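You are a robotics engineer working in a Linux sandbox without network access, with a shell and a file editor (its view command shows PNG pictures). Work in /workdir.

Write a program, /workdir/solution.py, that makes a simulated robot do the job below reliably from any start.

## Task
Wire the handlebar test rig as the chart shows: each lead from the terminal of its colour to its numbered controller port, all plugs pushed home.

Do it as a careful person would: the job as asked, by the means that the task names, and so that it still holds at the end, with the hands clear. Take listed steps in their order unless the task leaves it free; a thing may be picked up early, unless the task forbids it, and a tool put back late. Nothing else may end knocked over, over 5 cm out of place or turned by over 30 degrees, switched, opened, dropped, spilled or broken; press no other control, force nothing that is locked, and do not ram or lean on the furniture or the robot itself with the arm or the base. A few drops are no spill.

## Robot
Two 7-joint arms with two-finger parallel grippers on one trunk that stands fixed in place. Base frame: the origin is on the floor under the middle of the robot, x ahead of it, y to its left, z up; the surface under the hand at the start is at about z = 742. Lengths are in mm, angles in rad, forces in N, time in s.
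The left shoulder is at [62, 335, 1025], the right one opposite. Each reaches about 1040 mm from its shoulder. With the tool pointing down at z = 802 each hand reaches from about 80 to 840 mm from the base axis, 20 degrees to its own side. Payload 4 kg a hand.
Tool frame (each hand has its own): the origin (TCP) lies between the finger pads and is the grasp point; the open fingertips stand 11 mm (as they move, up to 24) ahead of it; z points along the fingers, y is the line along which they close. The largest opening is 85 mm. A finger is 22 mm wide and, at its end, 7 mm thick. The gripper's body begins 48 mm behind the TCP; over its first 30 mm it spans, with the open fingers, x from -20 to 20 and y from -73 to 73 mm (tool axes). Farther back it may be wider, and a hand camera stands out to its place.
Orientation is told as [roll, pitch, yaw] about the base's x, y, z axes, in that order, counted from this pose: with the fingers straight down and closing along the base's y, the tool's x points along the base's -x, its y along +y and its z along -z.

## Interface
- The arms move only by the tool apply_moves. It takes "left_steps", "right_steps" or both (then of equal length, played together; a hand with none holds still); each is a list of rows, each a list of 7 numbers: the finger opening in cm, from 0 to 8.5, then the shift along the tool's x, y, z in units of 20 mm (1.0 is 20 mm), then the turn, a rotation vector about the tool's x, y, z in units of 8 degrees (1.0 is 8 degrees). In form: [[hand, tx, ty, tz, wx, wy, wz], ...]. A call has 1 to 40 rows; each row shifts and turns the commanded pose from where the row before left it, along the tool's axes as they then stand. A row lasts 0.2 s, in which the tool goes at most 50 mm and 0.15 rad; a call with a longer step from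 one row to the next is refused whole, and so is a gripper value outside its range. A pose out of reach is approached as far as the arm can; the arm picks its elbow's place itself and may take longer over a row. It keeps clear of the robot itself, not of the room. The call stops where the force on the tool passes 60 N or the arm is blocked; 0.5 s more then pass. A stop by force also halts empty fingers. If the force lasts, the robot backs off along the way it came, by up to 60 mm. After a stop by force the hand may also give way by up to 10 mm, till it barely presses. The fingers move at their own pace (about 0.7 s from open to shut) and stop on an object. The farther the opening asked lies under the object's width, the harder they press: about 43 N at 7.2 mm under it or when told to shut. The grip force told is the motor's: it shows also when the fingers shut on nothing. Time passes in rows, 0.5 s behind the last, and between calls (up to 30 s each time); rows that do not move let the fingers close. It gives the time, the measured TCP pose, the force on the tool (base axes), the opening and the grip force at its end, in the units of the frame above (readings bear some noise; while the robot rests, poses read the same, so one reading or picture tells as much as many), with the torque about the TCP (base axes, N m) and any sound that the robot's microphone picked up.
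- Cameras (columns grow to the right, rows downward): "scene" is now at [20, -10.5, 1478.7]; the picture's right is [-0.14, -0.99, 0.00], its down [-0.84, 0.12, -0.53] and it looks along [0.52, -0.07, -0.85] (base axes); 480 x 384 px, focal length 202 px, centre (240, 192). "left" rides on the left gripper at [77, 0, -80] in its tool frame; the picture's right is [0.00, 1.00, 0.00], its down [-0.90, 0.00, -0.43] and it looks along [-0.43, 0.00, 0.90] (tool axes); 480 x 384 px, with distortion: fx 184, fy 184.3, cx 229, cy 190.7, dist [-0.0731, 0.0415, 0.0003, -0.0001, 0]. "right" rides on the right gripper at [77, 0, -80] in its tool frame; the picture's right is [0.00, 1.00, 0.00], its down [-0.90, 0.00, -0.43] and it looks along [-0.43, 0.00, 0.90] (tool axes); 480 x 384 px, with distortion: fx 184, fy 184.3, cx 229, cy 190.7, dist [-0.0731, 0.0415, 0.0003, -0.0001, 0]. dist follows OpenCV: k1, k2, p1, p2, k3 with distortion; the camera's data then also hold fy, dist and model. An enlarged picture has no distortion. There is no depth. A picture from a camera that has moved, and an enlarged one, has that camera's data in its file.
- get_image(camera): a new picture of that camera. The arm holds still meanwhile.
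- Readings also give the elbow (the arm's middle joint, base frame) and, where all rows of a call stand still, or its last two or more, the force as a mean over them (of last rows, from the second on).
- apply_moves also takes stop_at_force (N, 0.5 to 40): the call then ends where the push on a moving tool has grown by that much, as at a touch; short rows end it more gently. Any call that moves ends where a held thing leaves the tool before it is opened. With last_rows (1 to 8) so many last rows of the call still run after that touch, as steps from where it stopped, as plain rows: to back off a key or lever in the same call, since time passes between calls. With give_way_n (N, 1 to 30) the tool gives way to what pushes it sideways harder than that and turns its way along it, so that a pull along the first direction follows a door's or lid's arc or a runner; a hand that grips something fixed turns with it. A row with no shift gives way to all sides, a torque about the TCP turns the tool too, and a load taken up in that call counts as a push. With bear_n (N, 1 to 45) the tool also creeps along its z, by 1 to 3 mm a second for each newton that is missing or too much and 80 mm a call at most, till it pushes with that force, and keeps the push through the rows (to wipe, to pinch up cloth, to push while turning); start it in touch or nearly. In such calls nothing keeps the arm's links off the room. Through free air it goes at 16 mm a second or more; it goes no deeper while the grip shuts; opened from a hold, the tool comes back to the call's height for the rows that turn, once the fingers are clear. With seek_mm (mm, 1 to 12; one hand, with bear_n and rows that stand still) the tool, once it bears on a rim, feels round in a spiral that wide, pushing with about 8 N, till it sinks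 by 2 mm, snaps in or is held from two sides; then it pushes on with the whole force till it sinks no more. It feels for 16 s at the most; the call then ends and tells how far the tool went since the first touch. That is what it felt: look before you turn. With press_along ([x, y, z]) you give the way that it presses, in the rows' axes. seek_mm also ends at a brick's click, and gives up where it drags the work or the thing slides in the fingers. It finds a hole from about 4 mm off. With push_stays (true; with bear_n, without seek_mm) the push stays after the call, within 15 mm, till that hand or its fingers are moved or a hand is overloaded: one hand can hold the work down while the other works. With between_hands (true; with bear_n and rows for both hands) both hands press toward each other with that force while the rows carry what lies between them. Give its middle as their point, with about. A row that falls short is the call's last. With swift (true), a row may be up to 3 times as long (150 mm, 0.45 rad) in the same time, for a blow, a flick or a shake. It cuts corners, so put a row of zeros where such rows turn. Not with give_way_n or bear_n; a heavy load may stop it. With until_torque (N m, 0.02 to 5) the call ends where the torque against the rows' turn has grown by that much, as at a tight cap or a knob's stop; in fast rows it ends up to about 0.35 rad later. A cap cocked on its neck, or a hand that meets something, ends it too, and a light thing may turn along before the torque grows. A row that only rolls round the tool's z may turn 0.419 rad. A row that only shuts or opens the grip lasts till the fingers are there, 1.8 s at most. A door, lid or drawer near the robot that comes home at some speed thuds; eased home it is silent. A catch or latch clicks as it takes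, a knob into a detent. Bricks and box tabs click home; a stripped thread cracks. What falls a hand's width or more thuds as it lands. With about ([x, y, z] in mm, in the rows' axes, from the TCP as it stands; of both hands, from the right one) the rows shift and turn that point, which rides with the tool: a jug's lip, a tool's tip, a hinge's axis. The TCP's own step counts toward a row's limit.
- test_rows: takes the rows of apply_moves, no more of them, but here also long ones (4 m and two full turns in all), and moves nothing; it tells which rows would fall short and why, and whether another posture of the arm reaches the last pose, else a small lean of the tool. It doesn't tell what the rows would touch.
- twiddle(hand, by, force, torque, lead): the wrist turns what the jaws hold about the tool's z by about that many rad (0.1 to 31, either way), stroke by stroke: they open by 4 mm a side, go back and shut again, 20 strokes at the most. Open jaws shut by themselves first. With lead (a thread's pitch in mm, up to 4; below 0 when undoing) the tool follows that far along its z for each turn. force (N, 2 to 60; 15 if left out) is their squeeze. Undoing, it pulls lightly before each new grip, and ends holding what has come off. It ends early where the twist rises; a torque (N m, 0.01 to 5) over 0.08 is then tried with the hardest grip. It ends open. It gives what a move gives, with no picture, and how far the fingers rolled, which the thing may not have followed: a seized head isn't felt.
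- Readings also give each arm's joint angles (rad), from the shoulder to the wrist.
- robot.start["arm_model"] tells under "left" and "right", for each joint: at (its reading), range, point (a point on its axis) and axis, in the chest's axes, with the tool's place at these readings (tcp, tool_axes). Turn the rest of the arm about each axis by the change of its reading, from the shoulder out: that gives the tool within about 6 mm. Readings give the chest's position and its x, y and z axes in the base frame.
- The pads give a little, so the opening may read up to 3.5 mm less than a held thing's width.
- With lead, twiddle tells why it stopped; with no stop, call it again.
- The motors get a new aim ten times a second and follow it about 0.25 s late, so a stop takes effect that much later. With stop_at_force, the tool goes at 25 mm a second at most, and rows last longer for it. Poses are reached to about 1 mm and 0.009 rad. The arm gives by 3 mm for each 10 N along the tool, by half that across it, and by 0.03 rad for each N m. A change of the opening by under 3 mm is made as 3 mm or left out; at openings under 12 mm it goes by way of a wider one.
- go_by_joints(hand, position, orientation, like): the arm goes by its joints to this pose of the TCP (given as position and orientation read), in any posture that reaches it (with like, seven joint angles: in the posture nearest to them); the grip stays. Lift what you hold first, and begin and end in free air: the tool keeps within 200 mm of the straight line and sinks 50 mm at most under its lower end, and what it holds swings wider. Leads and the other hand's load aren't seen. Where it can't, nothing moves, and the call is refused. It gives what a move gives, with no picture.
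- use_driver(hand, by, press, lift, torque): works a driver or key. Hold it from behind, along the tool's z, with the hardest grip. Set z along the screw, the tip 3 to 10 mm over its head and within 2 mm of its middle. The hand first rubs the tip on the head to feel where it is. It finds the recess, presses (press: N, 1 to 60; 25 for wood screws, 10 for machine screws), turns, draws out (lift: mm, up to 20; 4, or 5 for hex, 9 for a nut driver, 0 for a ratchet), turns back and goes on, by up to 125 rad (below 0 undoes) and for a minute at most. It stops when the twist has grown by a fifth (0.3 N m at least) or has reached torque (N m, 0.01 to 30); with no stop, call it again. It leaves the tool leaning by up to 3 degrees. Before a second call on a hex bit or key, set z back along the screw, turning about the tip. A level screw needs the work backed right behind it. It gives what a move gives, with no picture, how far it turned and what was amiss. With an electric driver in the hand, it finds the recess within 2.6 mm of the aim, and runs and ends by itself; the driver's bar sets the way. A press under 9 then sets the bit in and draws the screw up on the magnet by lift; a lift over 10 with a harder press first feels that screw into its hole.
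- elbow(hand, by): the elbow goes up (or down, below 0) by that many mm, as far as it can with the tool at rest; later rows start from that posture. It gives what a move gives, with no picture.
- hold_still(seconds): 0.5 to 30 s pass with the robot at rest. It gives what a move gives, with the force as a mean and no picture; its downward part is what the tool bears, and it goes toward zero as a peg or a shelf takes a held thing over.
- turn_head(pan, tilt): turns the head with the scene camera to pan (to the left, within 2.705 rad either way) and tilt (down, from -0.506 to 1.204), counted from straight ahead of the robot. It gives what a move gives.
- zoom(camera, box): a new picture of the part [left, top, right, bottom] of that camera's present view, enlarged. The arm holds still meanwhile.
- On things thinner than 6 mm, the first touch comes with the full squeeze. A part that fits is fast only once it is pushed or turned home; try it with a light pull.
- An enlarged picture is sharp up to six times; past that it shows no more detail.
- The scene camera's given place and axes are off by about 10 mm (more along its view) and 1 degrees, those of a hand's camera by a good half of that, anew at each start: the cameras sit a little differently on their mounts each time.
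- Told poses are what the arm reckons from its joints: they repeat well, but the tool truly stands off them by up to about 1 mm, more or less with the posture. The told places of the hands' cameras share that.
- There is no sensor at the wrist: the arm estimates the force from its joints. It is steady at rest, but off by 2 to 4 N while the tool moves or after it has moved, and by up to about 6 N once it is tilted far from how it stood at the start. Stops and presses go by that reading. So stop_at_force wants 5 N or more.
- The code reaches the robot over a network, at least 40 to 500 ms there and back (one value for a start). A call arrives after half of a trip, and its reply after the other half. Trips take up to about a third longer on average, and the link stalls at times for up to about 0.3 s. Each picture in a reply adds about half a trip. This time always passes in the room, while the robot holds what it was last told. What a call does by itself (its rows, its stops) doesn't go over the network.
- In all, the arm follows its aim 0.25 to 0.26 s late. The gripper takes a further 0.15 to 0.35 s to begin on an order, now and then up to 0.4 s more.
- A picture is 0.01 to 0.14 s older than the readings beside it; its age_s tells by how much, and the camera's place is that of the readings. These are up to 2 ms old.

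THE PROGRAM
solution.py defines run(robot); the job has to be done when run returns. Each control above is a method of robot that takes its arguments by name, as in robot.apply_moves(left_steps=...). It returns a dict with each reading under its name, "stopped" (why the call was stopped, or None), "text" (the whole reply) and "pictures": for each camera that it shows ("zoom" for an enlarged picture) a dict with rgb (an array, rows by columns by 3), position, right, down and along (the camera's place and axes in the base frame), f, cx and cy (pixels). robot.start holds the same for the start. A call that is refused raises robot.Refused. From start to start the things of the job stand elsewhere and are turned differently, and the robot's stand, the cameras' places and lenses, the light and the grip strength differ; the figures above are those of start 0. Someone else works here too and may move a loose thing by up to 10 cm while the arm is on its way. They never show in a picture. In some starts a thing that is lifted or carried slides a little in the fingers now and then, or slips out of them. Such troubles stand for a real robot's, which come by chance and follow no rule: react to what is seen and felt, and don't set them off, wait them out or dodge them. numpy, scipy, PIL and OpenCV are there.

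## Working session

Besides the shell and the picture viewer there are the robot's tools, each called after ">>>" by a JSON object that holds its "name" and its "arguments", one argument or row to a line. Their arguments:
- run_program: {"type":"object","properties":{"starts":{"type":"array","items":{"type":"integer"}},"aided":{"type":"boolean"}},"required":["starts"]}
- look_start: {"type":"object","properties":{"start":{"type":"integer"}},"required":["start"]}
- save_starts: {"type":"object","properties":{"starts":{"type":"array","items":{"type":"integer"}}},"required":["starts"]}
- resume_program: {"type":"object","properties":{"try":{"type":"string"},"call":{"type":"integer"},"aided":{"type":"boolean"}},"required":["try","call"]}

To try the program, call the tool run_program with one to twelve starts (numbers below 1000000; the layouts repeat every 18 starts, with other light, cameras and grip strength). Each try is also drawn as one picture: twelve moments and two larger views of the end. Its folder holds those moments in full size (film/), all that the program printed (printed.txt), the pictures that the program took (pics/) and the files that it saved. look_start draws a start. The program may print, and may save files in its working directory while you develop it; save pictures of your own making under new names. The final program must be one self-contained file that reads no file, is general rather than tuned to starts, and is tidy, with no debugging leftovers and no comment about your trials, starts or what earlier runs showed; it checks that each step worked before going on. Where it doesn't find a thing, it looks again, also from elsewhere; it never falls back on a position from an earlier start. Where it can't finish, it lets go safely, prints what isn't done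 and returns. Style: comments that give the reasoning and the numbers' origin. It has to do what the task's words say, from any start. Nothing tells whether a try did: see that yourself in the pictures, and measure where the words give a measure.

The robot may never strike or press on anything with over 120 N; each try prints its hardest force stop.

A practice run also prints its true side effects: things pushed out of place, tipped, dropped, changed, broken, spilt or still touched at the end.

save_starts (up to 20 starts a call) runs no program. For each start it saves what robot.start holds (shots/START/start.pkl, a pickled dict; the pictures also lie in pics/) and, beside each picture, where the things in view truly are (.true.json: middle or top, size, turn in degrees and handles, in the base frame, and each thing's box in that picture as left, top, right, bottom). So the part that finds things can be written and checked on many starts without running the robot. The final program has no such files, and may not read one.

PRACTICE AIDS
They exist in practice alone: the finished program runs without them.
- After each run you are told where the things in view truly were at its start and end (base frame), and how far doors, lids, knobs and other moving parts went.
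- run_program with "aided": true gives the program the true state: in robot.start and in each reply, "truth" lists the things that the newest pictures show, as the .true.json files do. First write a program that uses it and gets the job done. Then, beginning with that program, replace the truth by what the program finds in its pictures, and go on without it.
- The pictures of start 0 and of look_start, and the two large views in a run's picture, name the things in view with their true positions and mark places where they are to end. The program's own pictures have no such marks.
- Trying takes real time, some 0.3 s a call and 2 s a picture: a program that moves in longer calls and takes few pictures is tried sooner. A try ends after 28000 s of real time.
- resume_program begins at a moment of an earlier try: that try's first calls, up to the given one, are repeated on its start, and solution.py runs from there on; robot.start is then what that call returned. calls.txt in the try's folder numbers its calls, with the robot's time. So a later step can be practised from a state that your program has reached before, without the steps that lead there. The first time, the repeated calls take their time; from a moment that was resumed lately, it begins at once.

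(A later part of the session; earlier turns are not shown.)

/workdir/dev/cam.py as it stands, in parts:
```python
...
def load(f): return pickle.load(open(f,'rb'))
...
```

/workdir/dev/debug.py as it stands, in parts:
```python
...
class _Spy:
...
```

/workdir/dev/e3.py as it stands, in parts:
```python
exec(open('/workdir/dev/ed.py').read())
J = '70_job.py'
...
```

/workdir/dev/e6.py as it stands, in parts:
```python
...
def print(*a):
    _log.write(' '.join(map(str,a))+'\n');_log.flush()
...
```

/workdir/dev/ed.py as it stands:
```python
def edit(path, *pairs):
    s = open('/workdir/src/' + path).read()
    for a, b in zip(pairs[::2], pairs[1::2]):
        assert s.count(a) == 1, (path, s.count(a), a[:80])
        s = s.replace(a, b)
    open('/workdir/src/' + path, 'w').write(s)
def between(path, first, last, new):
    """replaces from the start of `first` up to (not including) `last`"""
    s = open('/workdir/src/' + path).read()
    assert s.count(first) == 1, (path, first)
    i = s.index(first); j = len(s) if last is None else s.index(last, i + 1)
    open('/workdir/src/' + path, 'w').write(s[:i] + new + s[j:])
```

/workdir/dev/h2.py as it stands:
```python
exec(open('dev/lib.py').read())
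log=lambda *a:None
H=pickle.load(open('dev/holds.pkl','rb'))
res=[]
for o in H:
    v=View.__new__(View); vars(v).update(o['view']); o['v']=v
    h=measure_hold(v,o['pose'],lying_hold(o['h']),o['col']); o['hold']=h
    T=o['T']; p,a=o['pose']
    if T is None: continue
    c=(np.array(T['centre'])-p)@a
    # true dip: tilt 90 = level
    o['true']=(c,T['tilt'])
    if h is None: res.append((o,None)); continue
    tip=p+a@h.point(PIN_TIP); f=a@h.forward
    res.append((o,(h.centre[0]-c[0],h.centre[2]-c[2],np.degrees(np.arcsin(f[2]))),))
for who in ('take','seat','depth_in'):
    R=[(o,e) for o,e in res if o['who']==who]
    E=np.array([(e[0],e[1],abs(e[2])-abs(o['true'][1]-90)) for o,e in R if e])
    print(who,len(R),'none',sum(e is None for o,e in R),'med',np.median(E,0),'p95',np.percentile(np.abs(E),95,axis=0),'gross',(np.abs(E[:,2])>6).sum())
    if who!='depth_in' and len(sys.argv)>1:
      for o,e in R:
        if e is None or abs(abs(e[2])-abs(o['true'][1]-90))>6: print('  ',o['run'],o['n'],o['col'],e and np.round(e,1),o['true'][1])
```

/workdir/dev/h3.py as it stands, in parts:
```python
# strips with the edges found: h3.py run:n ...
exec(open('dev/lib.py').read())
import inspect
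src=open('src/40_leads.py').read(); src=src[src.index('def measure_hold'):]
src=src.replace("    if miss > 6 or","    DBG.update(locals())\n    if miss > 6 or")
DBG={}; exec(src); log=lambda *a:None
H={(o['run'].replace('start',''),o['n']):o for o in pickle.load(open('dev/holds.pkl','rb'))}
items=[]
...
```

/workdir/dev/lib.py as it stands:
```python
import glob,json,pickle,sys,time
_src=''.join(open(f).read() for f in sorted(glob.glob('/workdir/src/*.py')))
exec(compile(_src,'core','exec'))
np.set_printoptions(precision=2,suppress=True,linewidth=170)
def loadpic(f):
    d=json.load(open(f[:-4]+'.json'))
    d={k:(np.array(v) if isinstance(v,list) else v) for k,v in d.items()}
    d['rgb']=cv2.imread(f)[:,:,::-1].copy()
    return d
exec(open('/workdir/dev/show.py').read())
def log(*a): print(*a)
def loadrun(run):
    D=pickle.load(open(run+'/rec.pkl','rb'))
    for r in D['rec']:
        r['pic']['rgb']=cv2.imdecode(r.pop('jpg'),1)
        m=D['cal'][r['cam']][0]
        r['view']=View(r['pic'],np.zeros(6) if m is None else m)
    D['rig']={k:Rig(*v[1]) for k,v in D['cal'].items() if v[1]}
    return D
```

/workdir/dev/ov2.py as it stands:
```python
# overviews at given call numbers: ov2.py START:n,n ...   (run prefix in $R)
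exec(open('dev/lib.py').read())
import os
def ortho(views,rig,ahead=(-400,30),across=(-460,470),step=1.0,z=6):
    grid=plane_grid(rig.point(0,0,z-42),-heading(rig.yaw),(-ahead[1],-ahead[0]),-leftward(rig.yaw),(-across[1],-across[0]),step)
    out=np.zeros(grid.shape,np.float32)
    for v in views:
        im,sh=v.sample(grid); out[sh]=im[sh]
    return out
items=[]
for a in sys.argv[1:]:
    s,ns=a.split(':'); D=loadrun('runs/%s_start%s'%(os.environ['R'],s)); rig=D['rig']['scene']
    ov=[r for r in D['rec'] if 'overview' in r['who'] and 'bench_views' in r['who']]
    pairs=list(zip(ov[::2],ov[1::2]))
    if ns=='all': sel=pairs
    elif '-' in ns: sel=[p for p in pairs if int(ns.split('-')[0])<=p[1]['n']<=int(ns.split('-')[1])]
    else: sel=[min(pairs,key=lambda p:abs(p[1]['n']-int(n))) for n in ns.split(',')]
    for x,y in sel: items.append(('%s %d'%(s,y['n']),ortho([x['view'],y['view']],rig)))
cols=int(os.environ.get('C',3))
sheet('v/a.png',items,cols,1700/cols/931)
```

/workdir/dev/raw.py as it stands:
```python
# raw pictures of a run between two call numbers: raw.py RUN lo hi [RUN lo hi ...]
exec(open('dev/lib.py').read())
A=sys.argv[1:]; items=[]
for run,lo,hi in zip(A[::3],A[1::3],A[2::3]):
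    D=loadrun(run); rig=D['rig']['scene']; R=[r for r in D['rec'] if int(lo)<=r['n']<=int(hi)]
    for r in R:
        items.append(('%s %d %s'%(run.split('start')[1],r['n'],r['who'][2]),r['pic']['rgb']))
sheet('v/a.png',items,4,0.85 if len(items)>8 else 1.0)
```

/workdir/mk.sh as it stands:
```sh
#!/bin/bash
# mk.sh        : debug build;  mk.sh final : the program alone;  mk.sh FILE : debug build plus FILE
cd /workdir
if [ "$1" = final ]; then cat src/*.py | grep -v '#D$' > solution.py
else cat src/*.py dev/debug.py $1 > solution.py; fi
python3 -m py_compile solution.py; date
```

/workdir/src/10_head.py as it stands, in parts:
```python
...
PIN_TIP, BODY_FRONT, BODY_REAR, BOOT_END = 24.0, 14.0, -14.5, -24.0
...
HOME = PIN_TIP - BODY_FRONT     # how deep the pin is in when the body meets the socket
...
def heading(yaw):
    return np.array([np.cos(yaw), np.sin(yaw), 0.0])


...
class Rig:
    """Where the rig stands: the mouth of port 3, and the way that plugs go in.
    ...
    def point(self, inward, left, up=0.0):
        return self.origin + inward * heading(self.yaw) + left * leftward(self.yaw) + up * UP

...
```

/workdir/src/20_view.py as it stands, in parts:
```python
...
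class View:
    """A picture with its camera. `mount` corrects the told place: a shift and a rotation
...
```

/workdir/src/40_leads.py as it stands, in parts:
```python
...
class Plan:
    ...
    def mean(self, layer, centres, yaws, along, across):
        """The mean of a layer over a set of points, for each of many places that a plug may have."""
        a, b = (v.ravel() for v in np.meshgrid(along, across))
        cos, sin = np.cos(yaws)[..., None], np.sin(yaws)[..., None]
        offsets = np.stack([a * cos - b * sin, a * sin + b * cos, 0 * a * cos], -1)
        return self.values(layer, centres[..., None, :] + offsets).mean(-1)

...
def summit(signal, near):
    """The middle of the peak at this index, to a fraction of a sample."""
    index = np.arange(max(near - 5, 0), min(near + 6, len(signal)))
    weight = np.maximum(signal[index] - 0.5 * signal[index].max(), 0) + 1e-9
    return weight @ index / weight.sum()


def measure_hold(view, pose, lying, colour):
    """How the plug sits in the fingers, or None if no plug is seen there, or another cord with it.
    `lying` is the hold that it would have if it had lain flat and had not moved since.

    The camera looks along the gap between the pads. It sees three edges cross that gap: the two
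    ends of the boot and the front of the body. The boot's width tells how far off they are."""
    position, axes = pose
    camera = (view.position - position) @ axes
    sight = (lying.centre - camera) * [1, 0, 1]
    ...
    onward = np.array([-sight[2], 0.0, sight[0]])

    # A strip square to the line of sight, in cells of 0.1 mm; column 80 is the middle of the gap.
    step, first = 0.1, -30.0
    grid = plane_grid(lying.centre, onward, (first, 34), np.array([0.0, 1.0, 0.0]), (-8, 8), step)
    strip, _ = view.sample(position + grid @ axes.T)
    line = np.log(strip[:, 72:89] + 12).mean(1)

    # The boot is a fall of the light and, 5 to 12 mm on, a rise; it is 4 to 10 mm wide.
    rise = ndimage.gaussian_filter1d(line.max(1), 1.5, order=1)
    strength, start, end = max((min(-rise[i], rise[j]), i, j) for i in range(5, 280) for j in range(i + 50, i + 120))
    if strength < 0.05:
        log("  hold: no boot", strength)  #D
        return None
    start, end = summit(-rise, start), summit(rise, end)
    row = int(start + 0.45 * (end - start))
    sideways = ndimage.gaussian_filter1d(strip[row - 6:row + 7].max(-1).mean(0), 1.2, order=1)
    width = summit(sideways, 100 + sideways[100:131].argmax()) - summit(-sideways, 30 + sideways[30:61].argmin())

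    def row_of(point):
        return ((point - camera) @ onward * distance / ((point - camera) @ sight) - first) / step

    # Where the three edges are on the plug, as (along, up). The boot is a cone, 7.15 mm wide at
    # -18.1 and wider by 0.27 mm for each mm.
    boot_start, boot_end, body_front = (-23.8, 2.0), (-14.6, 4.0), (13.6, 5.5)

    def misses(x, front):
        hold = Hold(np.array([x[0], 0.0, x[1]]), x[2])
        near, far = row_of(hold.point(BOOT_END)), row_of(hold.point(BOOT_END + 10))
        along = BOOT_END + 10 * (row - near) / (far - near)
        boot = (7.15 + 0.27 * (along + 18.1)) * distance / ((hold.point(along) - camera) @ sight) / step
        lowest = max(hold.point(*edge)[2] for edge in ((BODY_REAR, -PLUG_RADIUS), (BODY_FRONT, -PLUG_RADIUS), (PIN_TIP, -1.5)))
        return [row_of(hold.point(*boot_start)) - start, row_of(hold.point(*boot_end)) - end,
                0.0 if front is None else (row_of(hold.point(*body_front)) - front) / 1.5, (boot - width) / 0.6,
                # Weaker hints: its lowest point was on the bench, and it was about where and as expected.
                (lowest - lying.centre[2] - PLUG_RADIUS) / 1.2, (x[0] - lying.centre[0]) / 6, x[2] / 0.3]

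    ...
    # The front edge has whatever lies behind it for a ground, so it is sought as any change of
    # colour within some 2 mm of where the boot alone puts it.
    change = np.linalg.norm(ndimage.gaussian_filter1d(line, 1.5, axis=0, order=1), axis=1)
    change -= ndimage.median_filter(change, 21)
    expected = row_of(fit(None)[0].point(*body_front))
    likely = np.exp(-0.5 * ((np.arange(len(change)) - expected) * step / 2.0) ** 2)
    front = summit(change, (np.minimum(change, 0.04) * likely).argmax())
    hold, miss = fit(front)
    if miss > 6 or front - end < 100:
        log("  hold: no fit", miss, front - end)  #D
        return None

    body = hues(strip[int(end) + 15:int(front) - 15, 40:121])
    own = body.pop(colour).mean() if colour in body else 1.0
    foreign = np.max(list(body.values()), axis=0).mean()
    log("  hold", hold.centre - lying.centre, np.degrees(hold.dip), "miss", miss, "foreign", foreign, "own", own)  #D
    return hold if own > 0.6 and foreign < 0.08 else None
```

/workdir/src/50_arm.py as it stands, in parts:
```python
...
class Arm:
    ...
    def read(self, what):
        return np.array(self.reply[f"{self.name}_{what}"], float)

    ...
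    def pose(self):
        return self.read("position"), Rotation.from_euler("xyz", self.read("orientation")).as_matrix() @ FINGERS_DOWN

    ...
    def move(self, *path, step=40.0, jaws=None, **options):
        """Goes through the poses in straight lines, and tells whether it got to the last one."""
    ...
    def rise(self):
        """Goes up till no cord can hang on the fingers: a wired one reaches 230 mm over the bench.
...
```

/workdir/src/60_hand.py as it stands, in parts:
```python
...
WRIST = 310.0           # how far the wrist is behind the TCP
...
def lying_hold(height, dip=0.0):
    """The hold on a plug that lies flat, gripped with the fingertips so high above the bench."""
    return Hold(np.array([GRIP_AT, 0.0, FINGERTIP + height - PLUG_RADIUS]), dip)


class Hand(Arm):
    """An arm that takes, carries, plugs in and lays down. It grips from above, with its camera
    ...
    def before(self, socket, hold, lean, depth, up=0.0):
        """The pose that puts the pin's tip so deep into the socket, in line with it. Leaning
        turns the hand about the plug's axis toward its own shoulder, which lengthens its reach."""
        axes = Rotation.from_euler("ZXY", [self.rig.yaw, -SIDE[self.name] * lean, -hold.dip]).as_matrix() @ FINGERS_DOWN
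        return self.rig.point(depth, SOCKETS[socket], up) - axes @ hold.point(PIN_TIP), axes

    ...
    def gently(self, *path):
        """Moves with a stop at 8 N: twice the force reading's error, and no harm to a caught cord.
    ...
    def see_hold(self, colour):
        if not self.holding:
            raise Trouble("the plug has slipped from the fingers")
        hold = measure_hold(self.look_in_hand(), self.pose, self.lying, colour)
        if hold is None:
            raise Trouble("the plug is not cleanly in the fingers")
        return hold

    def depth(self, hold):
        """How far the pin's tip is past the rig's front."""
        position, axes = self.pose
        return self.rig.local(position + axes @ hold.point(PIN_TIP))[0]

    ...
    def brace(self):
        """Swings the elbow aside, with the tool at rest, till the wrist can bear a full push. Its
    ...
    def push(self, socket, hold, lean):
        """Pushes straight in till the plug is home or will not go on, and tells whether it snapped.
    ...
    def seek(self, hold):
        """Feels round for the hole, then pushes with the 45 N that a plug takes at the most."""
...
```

View /workdir/v/a.png

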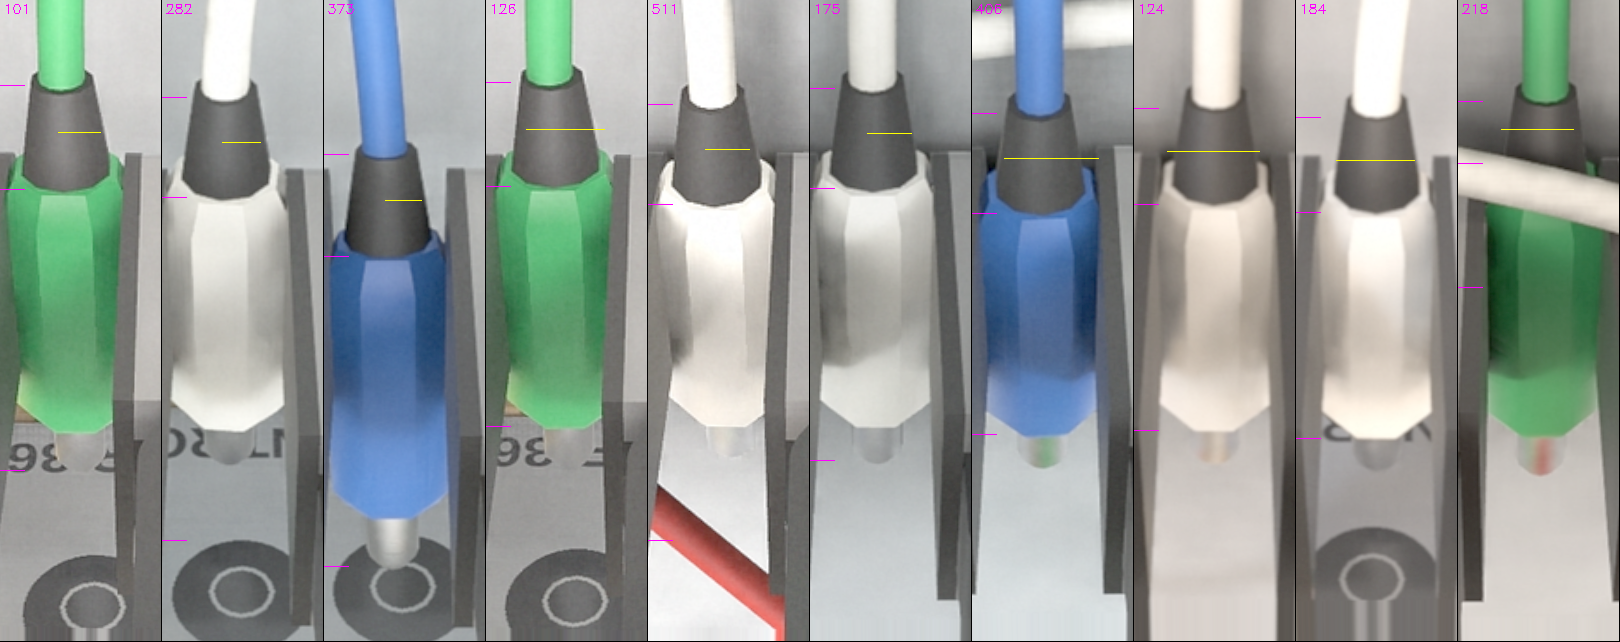

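```bash
cd /workdir && cat > dev/h4.py <<'E'
exec(open('dev/lib.py').read())
src=open('src/40_leads.py').read(); src=src[src.index('def measure_hold'):]
src=src.replace("    if miss > 6 or","    DBG.update(locals())\n    if miss > 6 or")
DBG={}; exec(src); log=lambda *a:None
from collections import defaultdict
R=defaultdict(list)
for o in pickle.load(open('dev/holds.pkl','rb')):
    if o['who']!='seat': continue
    v=View.__new__(View); vars(v).update(o['view'])
    measure_hold(v,o['pose'],lying_hold(o['h']),o['col']); d=DBG; s=d['sideways']
    w=max((min(-s[i],s[j]),i,j) for i in range(15,70) for j in range(i+60,min(i+100,160)))
    p,a=o['pose']; cam=(v.position-p)@a
    R[o['run'][:3]+o['run'][9:],tuple(np.round(cam,0))].append(((summit(-s,w[1])+summit(s,w[2]))/2-80)/10)
for k,x in R.items():
    if k[0][:3] in('033','038'): print(k[0],int(k[1][1]),'%.1f±%.1f'%(np.median(x),np.std(x)),end=' | ')
E
python3 dev/h4.py; echo; grep "cal \|scene" runs/038_start155/log.txt | cut -c1-130
```

```text
033140 0 -0.6±0.1 | 033140 0 -0.7±0.2 | 033140 3 -0.1±0.0 | 033140 2 -0.4±0.1 | 033140 0 -0.7±0.0 | 033142 -5 0.5±0.2 | 033142 4 0.1±0.1 | 033142 3 -0.3±0.0 | 033143 -1 -0.3±0.0 | 033143 -1 -0.4±0.0 | 033143 1 0.2±0.1 | 033143 1 0.0±0.0 | 033143 -1 -0.1±0.0 | 033143 -1 -0.1±0.0 | 033149 2 -0.6±0.0 | 033149 3 -0.1±0.0 | 033149 -3 0.8±0.1 | 033149 3 -0.1±0.1 | 033149 -2 0.8±0.0 | 033152 4 -0.1±0.3 | 033152 2 -0.3±0.2 | 033152 4 -0.0±0.1 | 033152 4 -0.2±0.0 | 033153 -6 0.5±0.0 | 033153 -6 0.6±0.2 | 033153 -3 1.0±0.1 | 033153 -3 0.8±0.0 | 033154 -2 -0.0±0.1 | 033154 -5 -1.0±0.0 | 033154 -4 -0.7±0.1 | 033154 -4 -0.8±0.0 | 033155 11 0.6±0.1 | 033155 11 0.7±0.1 | 033155 1 -0.8±0.1 | 033155 1 -1.0±0.1 | 033156 3 -0.6±0.1 | 033156 -2 0.5±0.1 | 033156 2 -0.7±0.0 | 033156 3 -0.8±0.0 | 033156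 -3 0.3±0.0 | 033157 -2 -1.3±0.1 | 033157 0 -0.4±0.0 | 033157 0 -0.6±0.1 | 033157 0 -0.5±0.0 | 033157 -2 -1.0±0.0 | 033158 -2 0.6±0.2 | 033158 -2 -0.6±0.0 | 033158 -1 -0.3±0.1 | 03341 4 -0.1±0.0 | 03341 3 -0.5±0.0 | 03341 1 0.9±0.0 | 03341 3 -0.5±0.1 | 03341 1 1.0±0.0 | 038152 3 -0.8±0.0 | 038152 3 -0.1±0.1 | 038152 2 -1.0±0.0 | 038152 3 -0.9±0.0 | 038152 3 0.0±0.1 | 038152 2 -1.1±0.0 | 038155 8 -1.2±0.1 | 038155 8 -1.4±0.1 | 038155 0 -1.5±0.1 | 038155 0 -1.6±0.0 | 038155 0 -1.4±0.0 | 038158 -2 0.5±0.2 | 038158 -3 0.1±0.0 | 038158 -1 -0.4±0.0 | 038158 -1 -0.3±0.0 | 038159 2 -0.5±0.0 | 038159 1 -0.5±0.1 | 038159 5 -0.1±0.0 | 038159 4 -0.3±0.0 | 038159 2 -0.3±0.0 | 038160 -4 1.3±0.2 | 038160 2 -0.8±0.1 | 038160 -5 1.2±0.0 | 038160 2 -1.0±0.0 | 038161 -2 -0.8±0.1 | 038161 -1 -0.7±0.1 | 038161 -3 0.7±0.0 | 038161 -4 0.3±0.1 | 038162 -4 -0.7±0.1 | 038162 -5 -0.7±0.0 | 038162 -4 -0.7±0.0 | 038162 1 1.1±0.0 | 038162 2 1.2±0.0 | 038163 5 -0.3±0.1 | 038163 -1 -0.3±0.0 | 038163 -1 0.2±0.2 | 038163 0 0.2±0.0 | 038164 1 -0.1±0.1 | 038164 0 -0.4±0.0 | 038164 0 -0.1±0.1 | 038164 0 -0.5±0.0 | 038164 0 -0.3±0.0 | 038164 1 0.0±0.0 | 038165 3 -0.8±0.2 | 038165 4 0.3±0.0 | 038165 3 -0.7±0.0 | 038165 3 -0.9±0.0 | 038165 4 0.0±0.0 | 038165 4 0.0±0.0 | 038166 7 -0.1±0.1 | 038166 -4 -0.0±0.1 | 03843 1 0.0±0.1 | 03843 2 -0.7±0.2 | 03843 1 0.3±0.0 | 
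[7] cal left 8 [0.29 0.08 0.18] [633.84 -63.76 785.28] -0.39 0.06
[9] cal left 5 [2.08 1.   2.35] [636.77 -61.52 785.46] -0.23 0.06
[11] cal left 7 [ 0.61 -1.32  3.8 ] [637.22 -62.53 782.76] -0.04 0.08
[13] cal left 8 [ 0.97 -1.39  4.02] [637.3  -62.39 782.43] -0.08 0.17
[15] cal left 8 [-0.38 -0.51  3.36] [637.46 -62.56 782.68] 0.49 0.60
[17] cal left 7 [ 0.2  -0.82  3.13] [636.73 -62.64 782.69] 0.25 0.58
[22] cal right 7 [0.09 0.01 0.01] [635.93 -68.78 782.33] 0.39 0.04
[24] cal right 6 [6.02 2.17 0.87] [636.49 -61.47 783.5 ] 0.65 0.11
[26] cal right 8 [7.28 1.78 0.03] [636.57 -60.77 784.42] 0.30 0.44
[28] cal right 7 [6.9  0.81 0.81] [636.26 -60.74 783.14] 0.34 0.50
[30] cal right 7 [8.16 1.03 0.87] [636.78 -60.59 783.15] -0.07 0.45
[32] cal right 8 [8.18 1.93 1.07] [637.34 -60.63 783.5 ] 0.06 0.47
[36] scene [7, 7] [11.06  2.8  -5.93  0.   -0.01 -0.01]
```

```bash
cd /workdir && python3 - <<'E'
exec(open('/workdir/dev/ed.py').read())
edit('40_leads.py','''    # The boot is a fall of the light and, 5 to 12 mm on, a rise; it is 4 to 10 mm wide.
''','''    # The boot is a fall of the light and, 5 to 12 mm on, a rise; and so it is across, 6 to 9 mm on.
''','''    strength, start, end = max((min(-rise[i], rise[j]), i, j) for i in range(5, 280) for j in range(i + 50, i + 120))
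    if strength < 0.05:
        log("  hold: no boot", strength)  #D
        return None
    start, end = summit(-rise, start), summit(rise, end)
    row = int(start + 0.45 * (end - start))
    sideways = ndimage.gaussian_filter1d(strip[row - 6:row + 7].max(-1).mean(0), 1.2, order=1)
    width = summit(sideways, 100 + sideways[100:131].argmax()) - summit(-sideways, 30 + sideways[30:61].argmin())
''','''    strength, start, end = dark_band(rise, range(5, 280), range(50, 120))
    if strength < 0.05:
        log("  hold: no boot", strength)  #D
        return None
    row = int(start + 0.45 * (end - start))
    sideways = ndimage.gaussian_filter1d(np.log(strip[row - 6:row + 7].max(-1).mean(0) + 12), 1.2, order=1)
    _, left, right = dark_band(sideways, range(15, 66), range(65, 90))
    width = right - left
''','''def measure_hold(''','''def dark_band(rise, starts, lengths):
    """The clearest fall of the light that a rise follows: (how clear, where it falls, where it rises)."""
    strength, start, end = max((min(-rise[i], rise[i + n]), i, i + n) for i in starts for n in lengths)
    return strength, summit(-rise, start), summit(rise, end)


def measure_hold(''')
E
python3 dev/h2.py v | cut -c1-150
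```

```text
take 504 none 4 med [-1.28  1.46  1.26] p95 [5.2  5.01 6.25] gross 27
   021_start140 323 red [  6.2 -10.7  -9.2] 88
   021_start142 45 yellow [  7.3  -1.4 -16.5] 90
   021_start142 318 red [ 8.1 -7.  -6.9] 90
   021_start41 216 green None 90
   021_start41 235 green [ -5.7  20.  -16.9] 90
   021_start41 284 green [ 7.7 -8.8 -8.7] 90
   021_start51 276 red [ 8.7 -7.2 -8.4] 88
   023_start142 45 yellow [ 6.2 -5.6 -6.2] 90
   023_start142 326 red [-2.1  1.7 13.5] 90
   023_start148 154 blue [-0.1 -3.  12.4] 90
   023_start148 216 green [-0.  -2.9 12.6] 90
   023_start149 219 green None 90
   023_start149 238 green [ -4.4  19.  -19.8] 90
   033_start149 218 green [ -7.5  28.3 -26.3] 90
   033_start152 319 red [ 7.9 -7.8 -8. ] 90
   033_start154 125 white None 90
   033_start155 60 yellow [ 9.1 -7.6 -8.6] 90
   033_start155 135 green [ 10.  -10.1  -8.4] 90
   033_start41 217 green [-3.1 10.6 -7.9] 90
   038_start152 72 yellow [  7.8  -3.2 -15.7] 90
   038_start152 184 blue [ 8.4 -9.6 -8.2] 90
   038_start155 406 blue [-3.2  2.6  9.6] 87
   038_start160 163 blue [-3.4  0.2 24.8] 90
   038_start164 131 white [ 7.6 -7.6 -7.1] 89
   038_start165 169 blue [  9.6 -10.1  -7.9] 90
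   038_start165 202 blue [ 8.4 -7.  -6.9] 90
   038_start165 228 green [ 8.  -8.2 -7. ] 90
   038_start43 124 white None 90
   038_start43 138 white [ 7.9 -7.5 -6.6] 90
   038_start43 179 white [ 8.  -7.8 -6.7] 90
   038_start43 239 blue [  8.5  -3.7 -19.2] 90
seat 489 none 0 med [-1.14  1.45  1.14] p95 [2.61 2.87 2.47] gross 0
depth_in 9 none 0 med [-1.44  1.06  1.61] p95 [2.28 1.89 5.98] gross 1
```

```bash
cd /workdir && python3 - <<'E'
exec(open('/workdir/dev/ed.py').read())
edit('40_leads.py','''np.log(strip[row - 6:row + 7].max(-1).mean(0) + 12), 1.2''','''strip[row - 6:row + 7].max(-1).mean(0), 1.2''',
'    _, left, right = dark_band','    clear, left, right = dark_band')
E
cat > dev/h5.py <<'E'
exec(open('dev/lib.py').read())
src=open('src/40_leads.py').read(); src=src[src.index('def measure_hold'):]
src=src.replace("    if miss > 6 or","    DBG.update(locals())\n    if miss > 6 or")
DBG={}; exec(src); log=lambda *a:None
R=[]
for o in pickle.load(open('dev/holds.pkl','rb')):
    if o['T'] is None: continue
    v=View.__new__(View); vars(v).update(o['view'])
    measure_hold(v,o['pose'],lying_hold(o['h']),o['col']); d=DBG; h=d['hold']; p,a=o['pose']
    c=(np.array(o['T']['centre'])-p)@a
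    R.append((o['who']=='take',d['clear'],h.centre[2]-c[2],abs(np.degrees(np.arcsin((a@h.forward)[2])))-abs(o['T']['tilt']-90),d['miss']))
R=np.array(R)
for take in (1,0):
  for lo,hi in ((0,1),(1,2),(2,3),(3,4),(4,6),(6,8),(8,12),(12,99)):
    x=R[(R[:,0]==take)&(R[:,1]>=lo)&(R[:,1]<hi)]
    if len(x): print(take,lo,len(x),'dz',np.percentile(x[:,2],[5,50,95]),'gross',(np.abs(x[:,3])>6).sum(),'miss>4',(x[:,4]>4).sum())
E
python3 dev/h5.py
```

```text
1 0 22 dz [-10.16  -2.76   4.68] gross 10 miss>4 3
1 1 56 dz [-8.34  1.08  3.41] gross 11 miss>4 8
1 2 73 dz [-5.69  1.89  2.86] gross 5 miss>4 1
1 3 99 dz [0.2  1.55 2.82] gross 5 miss>4 0
1 4 168 dz [0.12 1.07 2.27] gross 2 miss>4 1
1 6 67 dz [-0.26  0.95  2.16] gross 0 miss>4 0
1 8 19 dz [-0.76  0.43  1.43] gross 0 miss>4 0
0 6 1 dz [-0.26 -0.26 -0.26] gross 0 miss>4 0
0 8 5 dz [-0.68  0.75  1.29] gross 0 miss>4 0
0 12 503 dz [-0.71  0.79  1.94] gross 1 miss>4 0
```

```bash
cd /workdir && python3 - <<'E'
exec(open('/workdir/dev/ed.py').read())
edit('40_leads.py','''    width = right - left
''','''    width, sure = right - left, clear > 4       # on the bench, the fingers' shadow may hide its sides
''','(boot - width) / 0.6,','sure * (boot - width) / 0.6,')
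E
python3 dev/h2.py v | cut -c1-150; awk 'length>121' src/*.py | grep -v '#D$'
```

```text
take 504 none 4 med [-0.57  0.8   0.52] p95 [2.04 2.25 1.95] gross 4
   021_start140 323 red [  7.   -5.8 -20.4] 88
   021_start41 216 green None 90
   021_start41 235 green [ 18.8  -8.  -36. ] 90
   023_start148 154 blue [-0.7 -2.5 13.2] 90
   023_start149 219 green None 90
   023_start149 238 green None 90
   033_start149 218 green None 90
   033_start41 217 green [-2.8 10.3 -8.1] 90
seat 489 none 0 med [-0.53  0.79  0.54] p95 [1.77 1.94 1.55] gross 0
depth_in 9 none 0 med [-0.99  0.75  0.91] p95 [1.82 2.16 5.47] gross 1
        lowest = max(hold.point(*edge)[2] for edge in ((BODY_REAR, -PLUG_RADIUS), (BODY_FRONT, -PLUG_RADIUS), (PIN_TIP, -1.5)))
        return View(self.robot.zoom(camera="scene", box=self.scene.zoom_box(points))["pictures"]["zoom"], self.scene_mount)
        close = [(40, 40, -25, 0, 90), (90, 5, -20, 25, 90), (90, 5, -20, -25, 90), (110, 0, -8, 0, 90), (140, -10, -45, 0, 90)]
                self.scene_zoom([self.rig.point(0, left - width), self.rig.point(0, left + width)]) for left in (170, -100)]
        return self.way_to(socket, hold, lean) + [self.before(socket, hold, lean, 35), self.before(socket, hold, lean, HOME, 30)]
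        places = {colour: np.mean([self.left_of(plug) for plug in plugs]) for colour, plugs in self.loose.items() if plugs}
        free = np.min([self.plan.values(room, centres + along * heading(self.rig.yaw)) for along in (-20, 0, 20)], axis=0)
        pulls = np.array([length * heading(yaw) for length in (50, 80, 120) for yaw in np.radians(np.arange(0, 360, 15))])
```

```bash
cd /workdir && cat > dev/x_push.py <<'E'

MODE = 'none'
def _push(self, socket, hold, lean):
        inward, aside, turn = heading(self.rig.yaw), np.zeros(3), np.eye(3); line = None; last = 0
        for aim in [5, 10, 15, 20, 22, 24, 26, 28, 30, 32, 34, 36, 38, 40]:
            position, axes = self.before(socket, hold, lean, aim)
            moved = self.move((position + aside + (axes - turn @ axes) @ hold.point(PIN_TIP), turn @ axes), step=3.0)
            force = -self.read("wrist_force") @ inward
            off = self.pose[0] - position + (self.pose[1] - axes) @ hold.centre
            off -= off @ inward * inward
            log("  push", aim, self.depth(hold), force, self.reply.get("heard"), self.read("wrist_force")[1:], 'off', off[1:], aside[1:], np.degrees(Rotation.from_matrix(self.pose[1] @ axes.T).as_rotvec()).round(1))
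            if self.snapped: return True
            if force > 20: self.brace()
            if line is None: line = off
            if MODE == 'line': aside -= off - line
            if MODE == 'place': aside -= off
            turn = axes @ self.pose[1].T @ turn
        return False
Hand.push = _push
def run(robot):
    name, sock, lean, col = 'left', 'green', 0.0, 'green'
    cals = {(586.4, 100.2, 803.5): ([1.94604, -1.91569, -2.23735, -0.00116, 0.00081, 0.00745], [637.768, -60.46, 784.557], 0.0016458688000589583, 0.74), (636.2, 48.8, 803.3): ([-0.95702, 0.72915, -6.57818, -0.00501, 0.00228, -0.00031], [687.567, -111.067, 783.186], 0.001782028079647214, 2.0), (586.4, 98.4, 803.0): ([2.28946, 6.76359, 2.94136, 0.00286, 0.00349, 0.00098], [636.909, -61.66, 784.191], 0.0007188781591444052, 1.11)}
    cal = cals[min(cals, key=lambda p: np.linalg.norm(np.array(p) - robot.start['left_position']))]
    robot = _Spy(robot)
    robot.start = {**robot.start, **robot.get_image(camera=name)}
    h = Hand(robot, name); h.jaws = 0.0; h.mount = np.array(cal[0]); h.rig = Rig(np.array(cal[1]), cal[2]); h.lying = lying_hold(cal[3])
    hold = h.see_hold(col)
    h.gently(h.before(sock, hold, lean, -12))
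    h.push(sock, hold, lean)
    h.see_hold(col)
E
./mk.sh dev/x_push.py
```

```text
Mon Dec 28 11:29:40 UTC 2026
```

>>> {"name": "resume_program", "arguments": {
  "try": "033_start152",
  "call": 255
}}

```text
start 152: the program ran to its end; ended at 488 s after 13 calls; force stops 0; side effects: display lead a is still touched; picture: runs/039_start152/film.png
truly, at the start (base frame, mm): white rig lead middle [454.0, -6.0, 745.0]; white lead plug middle [587.0, -5.0, 748.0], turned -105.0 degrees; white lead plug middle [568.0, -75.0, 748.0], turned -105.0 degrees; red rig lead middle [456.0, -299.0, 745.0]; red lead plug middle [572.0, -234.0, 748.0], turned -76.0 degrees; red lead plug middle [589.0, -304.0, 748.0], turned -76.0 degrees; green rig lead middle [337.0, 153.0, 744.0]; green lead plug middle [426.0, 252.0, 748.0], turned -58.0 degrees; green lead plug middle [465.0, 191.0, 748.0], turned -58.0 degrees; blue rig lead middle [460.0, 160.0, 745.0]; blue lead plug middle [587.0, 181.0, 748.0], turned -94.0 degrees; blue lead plug middle [582.0, 109.0, 748.0], turned -94.0 degrees; yellow rig lead middle [450.0, -154.0, 745.0]; yellow lead plug middle [578.0, -117.0, 748.0], turned -89.0 degrees; yellow lead plug middle [578.0, -189.0, 748.0], turned -89.0 degrees; scrap tray middle [552.0, -469.0, 756.0], turned -90.0 degrees
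truly, at the end (base frame, mm): white rig lead middle [534.0, 109.0, 762.0]; white lead plug middle [622.0, 279.0, 784.0], turned -89.0 degrees; white lead plug middle [623.0, -61.0, 784.0], turned -91.0 degrees; red rig lead middle [456.0, -299.0, 745.0]; red lead plug middle [572.0, -234.0, 748.0], turned -76.0 degrees; red lead plug middle [589.0, -304.0, 748.0], turned -76.0 degrees; green rig lead middle [503.0, -1.0, 763.0]; green lead plug middle [622.0, 99.0, 784.0], turned -90.0 degrees; green lead plug middle [623.0, -95.0, 784.0], turned -90.0 degrees; blue rig lead middle [503.0, -124.0, 762.0]; blue lead plug middle [623.0, -27.0, 784.0], turned -90.0 degrees; blue lead plug middle [623.0, -221.0, 784.0], turned -90.0 degrees; yellow rig lead middle [502.0, -223.0, 762.0]; yellow lead plug middle [623.0, -129.0, 784.0], turned -89.0 degrees; yellow lead plug middle [623.0, -311.0, 784.0], turned -90.0 degrees; red knurled nut middle [532.0, -629.0, 859.0], turned -90.0 degrees
```

```bash
cd /workdir && grep -v lever runs/039_start152/log.txt | cut -c1-150; sed -i "s/^MODE = .*/MODE = 'line'/" dev/x_push.py; ./mk.sh dev/x_push.py
```

```text
[2]   hold [-0.18  0.   -0.6 ] -4.06 miss 0.22 foreign 0.00 own 1.00
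[4]   push 5 2.46 3.80 None [-0.4  1.5] off [ 0.06 -0.84] [0. 0.] [-0.1  0.4 -0.1]
[5]   push 10 3.41 10.50 None [-0.3  3.2] off [-0.15 -0.85] [0. 0.] [0.1 0.5 0.2]
[6]   push 15 5.04 17.00 None [1.7 6.4] off [-0.25 -1.02] [0. 0.] [ 0.2  0.1 -0. ]
[7]   push 20 6.07 24.59 None [3.9 8.9] off [-0.37 -0.66] [0. 0.] [0.4 0.6 0.1]
[11]   push 22 6.26 30.29 None [5.3 9.6] off [-0.37 -0.74] [0. 0.] [ 0.1  0.4 -0.1]
[12]   push 24 9.70 27.29 snap [4.  7.4] off [-0.33 -1.19] [0. 0.] [-0.4 -0.4  0.2]
[13]   hold [-0.74  0.   -1.64] -6.72 miss 0.01 foreign 0.00 own 1.00
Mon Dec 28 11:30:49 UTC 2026
```

>>> {"name": "resume_program", "arguments": {
  "try": "033_start152",
  "call": 255
}}

```text
start 152: the program ran to its end; ended at 489 s after 15 calls; force stops 0; side effects: display lead a is still touched; picture: runs/040_start152/film.png
truly, at the start (base frame, mm): white rig lead middle [454.0, -6.0, 745.0]; white lead plug middle [587.0, -5.0, 748.0], turned -105.0 degrees; white lead plug middle [568.0, -75.0, 748.0], turned -105.0 degrees; red rig lead middle [456.0, -299.0, 745.0]; red lead plug middle [572.0, -234.0, 748.0], turned -76.0 degrees; red lead plug middle [589.0, -304.0, 748.0], turned -76.0 degrees; green rig lead middle [337.0, 153.0, 744.0]; green lead plug middle [426.0, 252.0, 748.0], turned -58.0 degrees; green lead plug middle [465.0, 191.0, 748.0], turned -58.0 degrees; blue rig lead middle [460.0, 160.0, 745.0]; blue lead plug middle [587.0, 181.0, 748.0], turned -94.0 degrees; blue lead plug middle [582.0, 109.0, 748.0], turned -94.0 degrees; yellow rig lead middle [450.0, -154.0, 745.0]; yellow lead plug middle [578.0, -117.0, 748.0], turned -89.0 degrees; yellow lead plug middle [578.0, -189.0, 748.0], turned -89.0 degrees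; scrap tray middle [552.0, -469.0, 756.0], turned -90.0 degrees
truly, at the end (base frame, mm): white rig lead middle [534.0, 109.0, 762.0]; white lead plug middle [622.0, 279.0, 784.0], turned -89.0 degrees; white lead plug middle [623.0, -61.0, 784.0], turned -91.0 degrees; red rig lead middle [456.0, -299.0, 745.0]; red lead plug middle [572.0, -234.0, 748.0], turned -76.0 degrees; red lead plug middle [589.0, -304.0, 748.0], turned -76.0 degrees; green rig lead middle [503.0, -1.0, 763.0]; green lead plug middle [623.0, 99.0, 784.0], turned -90.0 degrees; green lead plug middle [623.0, -95.0, 784.0], turned -90.0 degrees; blue rig lead middle [503.0, -124.0, 762.0]; blue lead plug middle [623.0, -27.0, 784.0], turned -90.0 degrees; blue lead plug middle [623.0, -221.0, 784.0], turned -90.0 degrees; yellow rig lead middle [502.0, -223.0, 762.0]; yellow lead plug middle [623.0, -129.0, 784.0], turned -89.0 degrees; yellow lead plug middle [623.0, -311.0, 784.0], turned -90.0 degrees; red knurled nut middle [532.0, -629.0, 859.0], turned -90.0 degrees
```

```bash
cd /workdir && grep -v lever runs/040_start152/log.txt | cut -c1-150
```

```text
[2]   hold [-0.18  0.   -0.6 ] -4.06 miss 0.22 foreign 0.00 own 1.00
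[4]   push 5 2.46 3.80 None [-0.4  1.5] off [ 0.06 -0.84] [0. 0.] [-0.1  0.4 -0.1]
[5]   push 10 3.41 10.50 None [-0.3  3.2] off [-0.15 -0.85] [0. 0.] [0.1 0.5 0.2]
[6]   push 15 5.04 17.00 None [1.7 6.4] off [-0.25 -1.02] [0.21 0.01] [ 0.2  0.1 -0. ]
[7]   push 20 5.91 24.20 None [2.1 7.8] off [-0.33 -0.65] [0.52 0.2 ] [0.2 0.5 0. ]
[11]   push 22 6.80 29.79 None [4.3 7.8] off [-0.13 -0.83] [0.91 0.01] [0.2 0.2 0.1]
[12]   push 24 6.86 33.89 None [4.5 9.1] off [-0.27 -0.84] [ 1.1 -0. ] [-0.2  0.4  0.2]
[13]   push 26 6.95 38.49 None [4.7 9.3] off [-0.07 -0.92] [ 1.42 -0.  ] [-0.1  0.1 -0.4]
[14]   push 28 11.32 33.59 snap [5.  9.3] off [-0.14 -1.28] [1.55 0.08] [-0.1 -0.4  0.1]
[15]   hold [ 0.33  0.   -2.04] -8.10 miss 0.32 foreign 0.00 own 1.00
```

```bash
cd /workdir && cat > dev/snaps.py <<'E'
import re,glob,sys
import numpy as np
for R in sys.argv[1:]:
  allf=[];lat=[]
  for run in sorted(glob.glob('runs/%s_start*'%R)):
    out=[];prev=None;name=''
    for l in open(run+'/log.txt'):
        if m:=re.match(r'\[\d+\] === connect (\w+) (\w+) (\w)',l): name=m[1][0]+('T' if m[2]==m[1] else 'P'); prev=None
        if m:=re.match(r'\[\d+\]   push (\S+) (\S+) (\S+) (\S+) \[(.*?)\]',l):
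            f=float(m[3]); fl=np.hypot(*map(float,m[5].split()))
            if m[4]=='snap' and prev: out.append('%s%d'%(name,prev[0])); allf.append(prev[0]); lat.append(prev[1])
            prev=(f,fl)
        if 'seek' in l: out.append('SEEK')
    print(run[5:].replace('start',''),' '.join(out))
  print(R,'mean',np.mean(allf).round(1),'p90',np.percentile(allf,90).round(1),'lat',np.mean(lat).round(1),np.percentile(lat,95).round(1))
E
python3 dev/snaps.py 033 038
```

```text
033_140 yT19 yP15 gP11 gT21 wT15 wP19 bT11 bP13 rP21 rT15
033_142 yT16 yP16 wT13 wP9 bT18 bP21 gP21 gT8 rP16 rT17
033_143 yT7 yP14 wT10 wP13 bT13 bP12 gP24 gT10 rP16 rT15
033_149 yT15 yP14 wT13 wP14 bT18 bP21 gP19 gT17 rP14 rT7
033_152 yT13 yP16 wT12 wP9 bT15 bP14 gP17 SEEK SEEK gT35 rP8 rT17
033_153 yT16 yP8 wT8 wP18 bT15 bP14 gT17 gP23 rP21 rT11
033_154 yT24 yP14 wT15 wP9 bT17 bP17 gP12 gT12 rP13 rT14
033_155 yT10 yP10 gP14 gT29 wT23 bT23 bP13 SEEK rT10 wP15
033_156 yT16 yP7 wT9 wP7 bT9 bP10 gP17 gT18 rP16 rT15
033_157 yT8 yP18 wT11 wP13 bT16 bP7 gT14 gP14 rP18 rT20
033_158 yT10 yP14 gP9 SEEK gT29 wT9 bT10 bP15 rP9 rT17 wP18
033_41 yT17 yP18 wT14 wP17 bT16 bP13 gT23 gP21 rP21 rT6
033 mean 15.4 p90 21.6 lat 3.8 6.3
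038_152 yT17 yP14 wT11 wP14 bT12 bP15 gP16 gT24 rP7 rT18
038_155 yT12 yP10 gP13 gT31 wT15 bT19 bP29 rP12 rT9 wP12
038_158 yT13 yP19 gP8 gT35 wT10 wP17 bT8 bP11 rP12 rT10
038_159 yT12 yP12 wT11 wP19 bT20 bP18 gP15 gT14 rP15 rT24
038_160 yT16 yP11 wP17 bT16 bP7 SEEK gT15 rP9 rT16
038_161 yT11 yP10 wT9 wP15 bT17 bP17 gP20 gT17 rP7 rT15
038_162 yT8 yP8 wP6 wT9 bT12 bP16 gP23 gT15 rP15 rT16
038_163 yT17 yP10 wT16 wP17 bP9 bT15 gT19 gP10 rP15 rT16
038_164 yT12 yP8 wT15 wP15 bT16 bP14 gT13 gP15 rP8 rT8
038_165 yT18 yP13 wT12 wP21 bT9 bP19 gT16 rP18 rT17
038_166 yT11 yP18 wT12 wP11 bT9 bP10 gP14 gT20 rP11 rT13
038_43 yT17 yP14 wT10 wP16 bT9 bP16 gP7 gT32 rP17 rT18
038 mean 14.8 p90 19.6 lat 4.9 8.7
```

```bash
cd /workdir && sed -i "s/^MODE = .*/MODE = 'both'/; s/            if MODE == 'place': aside -= off/            if MODE == 'both': aside += 0.3 * (self.read('wrist_force') + force * inward) - (off - line)/" dev/x_push.py; ./mk.sh dev/x_push.py
```

```text
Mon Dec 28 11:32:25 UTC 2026
```

>>> {"name": "resume_program", "arguments": {
  "try": "033_start152",
  "call": 255
}}

```text
start 152: the program ran to its end; ended at 489 s after 15 calls; force stops 0; side effects: display lead a is still touched; picture: runs/041_start152/film.png
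truly, at the start (base frame, mm): white rig lead middle [454.0, -6.0, 745.0]; white lead plug middle [587.0, -5.0, 748.0], turned -105.0 degrees; white lead plug middle [568.0, -75.0, 748.0], turned -105.0 degrees; red rig lead middle [456.0, -299.0, 745.0]; red lead plug middle [572.0, -234.0, 748.0], turned -76.0 degrees; red lead plug middle [589.0, -304.0, 748.0], turned -76.0 degrees; green rig lead middle [337.0, 153.0, 744.0]; green lead plug middle [426.0, 252.0, 748.0], turned -58.0 degrees; green lead plug middle [465.0, 191.0, 748.0], turned -58.0 degrees; blue rig lead middle [460.0, 160.0, 745.0]; blue lead plug middle [587.0, 181.0, 748.0], turned -94.0 degrees; blue lead plug middle [582.0, 109.0, 748.0], turned -94.0 degrees; yellow rig lead middle [450.0, -154.0, 745.0]; yellow lead plug middle [578.0, -117.0, 748.0], turned -89.0 degrees; yellow lead plug middle [578.0, -189.0, 748.0], turned -89.0 degrees; scrap tray middle [552.0, -469.0, 756.0], turned -90.0 degrees
truly, at the end (base frame, mm): white rig lead middle [534.0, 109.0, 762.0]; white lead plug middle [622.0, 279.0, 784.0], turned -89.0 degrees; white lead plug middle [623.0, -61.0, 784.0], turned -91.0 degrees; red rig lead middle [456.0, -299.0, 745.0]; red lead plug middle [572.0, -234.0, 748.0], turned -76.0 degrees; red lead plug middle [589.0, -304.0, 748.0], turned -76.0 degrees; green rig lead middle [503.0, -1.0, 763.0]; green lead plug middle [623.0, 99.0, 784.0], turned -90.0 degrees; green lead plug middle [623.0, -95.0, 784.0], turned -90.0 degrees; blue rig lead middle [503.0, -124.0, 762.0]; blue lead plug middle [623.0, -27.0, 784.0], turned -90.0 degrees; blue lead plug middle [623.0, -221.0, 784.0], turned -90.0 degrees; yellow rig lead middle [502.0, -223.0, 762.0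]; yellow lead plug middle [623.0, -129.0, 784.0], turned -89.0 degrees; yellow lead plug middle [623.0, -311.0, 784.0], turned -90.0 degrees; red knurled nut middle [532.0, -629.0, 859.0], turned -90.0 degrees
```

```bash
cd /workdir && grep -v lever runs/041_start152/log.txt | cut -c1-150; grep -A12 "connect green green" runs/038_start158/log.txt | grep "push\|hold" | cut -c1-120;  grep -A18 "connect green green" runs/038_start158/log.txt | grep "push" | tail -3| cut -c1-120; grep -B6 -A1 seek runs/038_start160/log.txt | cut -c1-120
```

```text
[2]   hold [-0.18  0.   -0.6 ] -4.06 miss 0.23 foreign 0.00 own 1.00
[4]   push 5 2.46 3.80 None [-0.4  1.5] off [ 0.06 -0.84] [0. 0.] [-0.1  0.4 -0.1]
[5]   push 10 3.40 10.70 None [0.  3.5] off [-0.28 -0.93] [-0.12  0.45] [-0.   0.2  0.3]
[6]   push 15 4.97 17.00 None [1.5 3.4] off [-0.08 -0.76] [0.23 1.59] [ 0.1  0.6 -0.2]
[7]   push 20 5.47 23.80 None [1.9 3.8] off [-0.15 -0.76] [0.82 2.53] [0.2 0.6 0. ]
[11]   push 22 6.34 27.10 None [2.1 2.8] off [-0.37 -1.22] [2.03 3.35] [0.1 0.1 0. ]
[12]   push 24 6.36 30.50 None [1.4 2.4] off [-0.22 -1.14] [3.1  4.57] [ 0.   0.4 -0.3]
[13]   push 26 6.67 33.30 None [2.2 2.2] off [-0.09 -1.02] [3.82 5.59] [-0.3  0.   0. ]
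[14]   push 28 11.03 27.40 snap [-1.4 -1.6] off [-0.06 -1.  ] [4.65 6.43] [-0.1 -0.2 -0.2]
[15]   hold [-0.1   0.   -0.55] -4.34 miss 0.32 foreign 0.00 own 1.00
[122]   hold [-1.79  0.    2.01] -0.86 miss 0.51 foreign 0.00 own 1.00
[127]   hold [-1.08  0.    0.58] 0.06 miss 0.13 foreign 0.00 own 1.00
[129]   push 5 1.69 5.30 None [0.9 2. ] [0. 0.] [0. 0. 0.]
[130]   push 10 3.09 10.80 None [2.3 2. ] [-0.12  0.69] [-0.29 -0.18 -0.08]
[131]   push 15 4.59 18.49 None [6.2 4.4] [-0.12  1.22] [-0.28 -0.64 -0.1 ]
[132]   push 20 5.85 25.09 None [7.5 6.4] [-0.28  1.64] [-0.69 -1.11 -0.23]
[136]   push 25 5.90 32.29 None [8.1 4. ] [-0.67  2.65] [-0.97 -1.46 -0.14]
[137]   push 30 6.19 35.79 None [5.9 3.9] [-1.17  3.53] [-1.37 -2.44  0.36]
[138]   push 35 10.53 34.69 snap [6.6 2.2] [-1.61  4.65] [-1.77 -2.9   0.4 ]
[254]   push 25 10.31 30.27 None [12.7  8.7] [-1.24  1.05] [-0.51 -1.16  0.3 ]
[255]   push 30 10.38 31.88 None [10.3  8.1] [-1.47  1.75] [-0.74 -1.55  0.44]
[256]   hold [ 1.16  0.   -4.02] -10.64 miss 0.21 foreign 0.00 own 1.00
[256]   in 9.60 0.20 5.58
[258] STOP stopped in row 2 (left hand): it sank and bears again, or is held from two sides; the commanded pose is now t
[258] SHORT  approached as far as the arm can: row 2 (row 2: joint 4 at its end (1 is at the shoulder); short by 0.0 mm 
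[258]   seek 10.10 None stopped in row 2 (left hand): it sank and bears again, or is held from two sides; the commanded 
[259]   hold [ 1.41  0.   -4.27] -13.72 miss 0.17 foreign 0.00 own 1.00
```

```bash
cd /workdir && python3 - <<'E'
exec(open('/workdir/dev/ed.py').read())
between('60_hand.py','    def brace(self','    def seek(self', '''    def brace(self):
        """Swings the elbow aside, with the tool at rest, till the wrist can bear a full push. Its
        hinge gives way at 9 N m, so 45 N may act on it with a lever of 200 mm at the most."""
        for _ in range(5):
            (position, axes), elbow = self.pose, self.read("elbow")
            hinge = np.cross(position - elbow, axes[:, 2])
            lever = abs(hinge @ np.cross(heading(self.rig.yaw), WRIST * axes[:, 2])) / np.linalg.norm(hinge)
            log("  lever", lever, elbow, self.read("wrist_force"))  #D
            if lever < 200 or elbow[2] < self.shoulder[2] + 100 or self.snapped:
                return
            self.reply = self.robot.elbow(hand=self.name, by=-25)

    def push(self, socket, hold, lean):
        """Pushes straight in till the plug is home or will not go on, and tells whether it snapped.
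        The arm gives like a spring, so each 5 mm of aim adds some 7 N. It also swerves and turns, which
        would jam the pin. So each step makes up for that turn, yields to the force across by the arm's
        own 0.3 mm a newton, and comes back to the line on which the pin went in, lest the plug buckle.
        The snap comes up to 2 mm before home, so one more step follows."""
        inward, aside, turn, line = heading(self.rig.yaw), np.zeros(3), np.eye(3), None
        snapped = arrived = False
        for aim in np.arange(max(5, self.depth(hold) + 3), 41, 5):
            position, axes = self.before(socket, hold, lean, aim)
            moved = self.move((position + aside + (axes - turn @ axes) @ hold.point(PIN_TIP), turn @ axes), step=3.0)
            if not arrived and self.read("wrist_force") @ inward < -20:
                self.brace()
            force = self.read("wrist_force")
            log("  push", aim, self.depth(hold), -force @ inward, self.reply.get("heard"), force[1:], aside[1:], np.degrees(Rotation.from_matrix(turn).as_rotvec()))  #D
            snapped |= self.snapped
            on_the_rim = force @ inward < -12 and self.depth(hold) < 0.8
            if arrived or on_the_rim or not moved or not self.holding:
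                break
            arrived = snapped or self.depth(hold) > HOME
            off = self.pose[0] - position + (self.pose[1] - axes) @ hold.centre
            line = off if line is None else line
            aside += 0.3 * force - (off - line)
            aside -= aside @ inward * inward
            turn = axes @ self.pose[1].T @ turn
        return snapped

''')
E
python3 dev/raw.py runs/038_start163 153 156 | cut -c1-330; R=038 C=3 python3 dev/ov2.py 155:167,201,217,247,264,298
```

```text
(no output)
```

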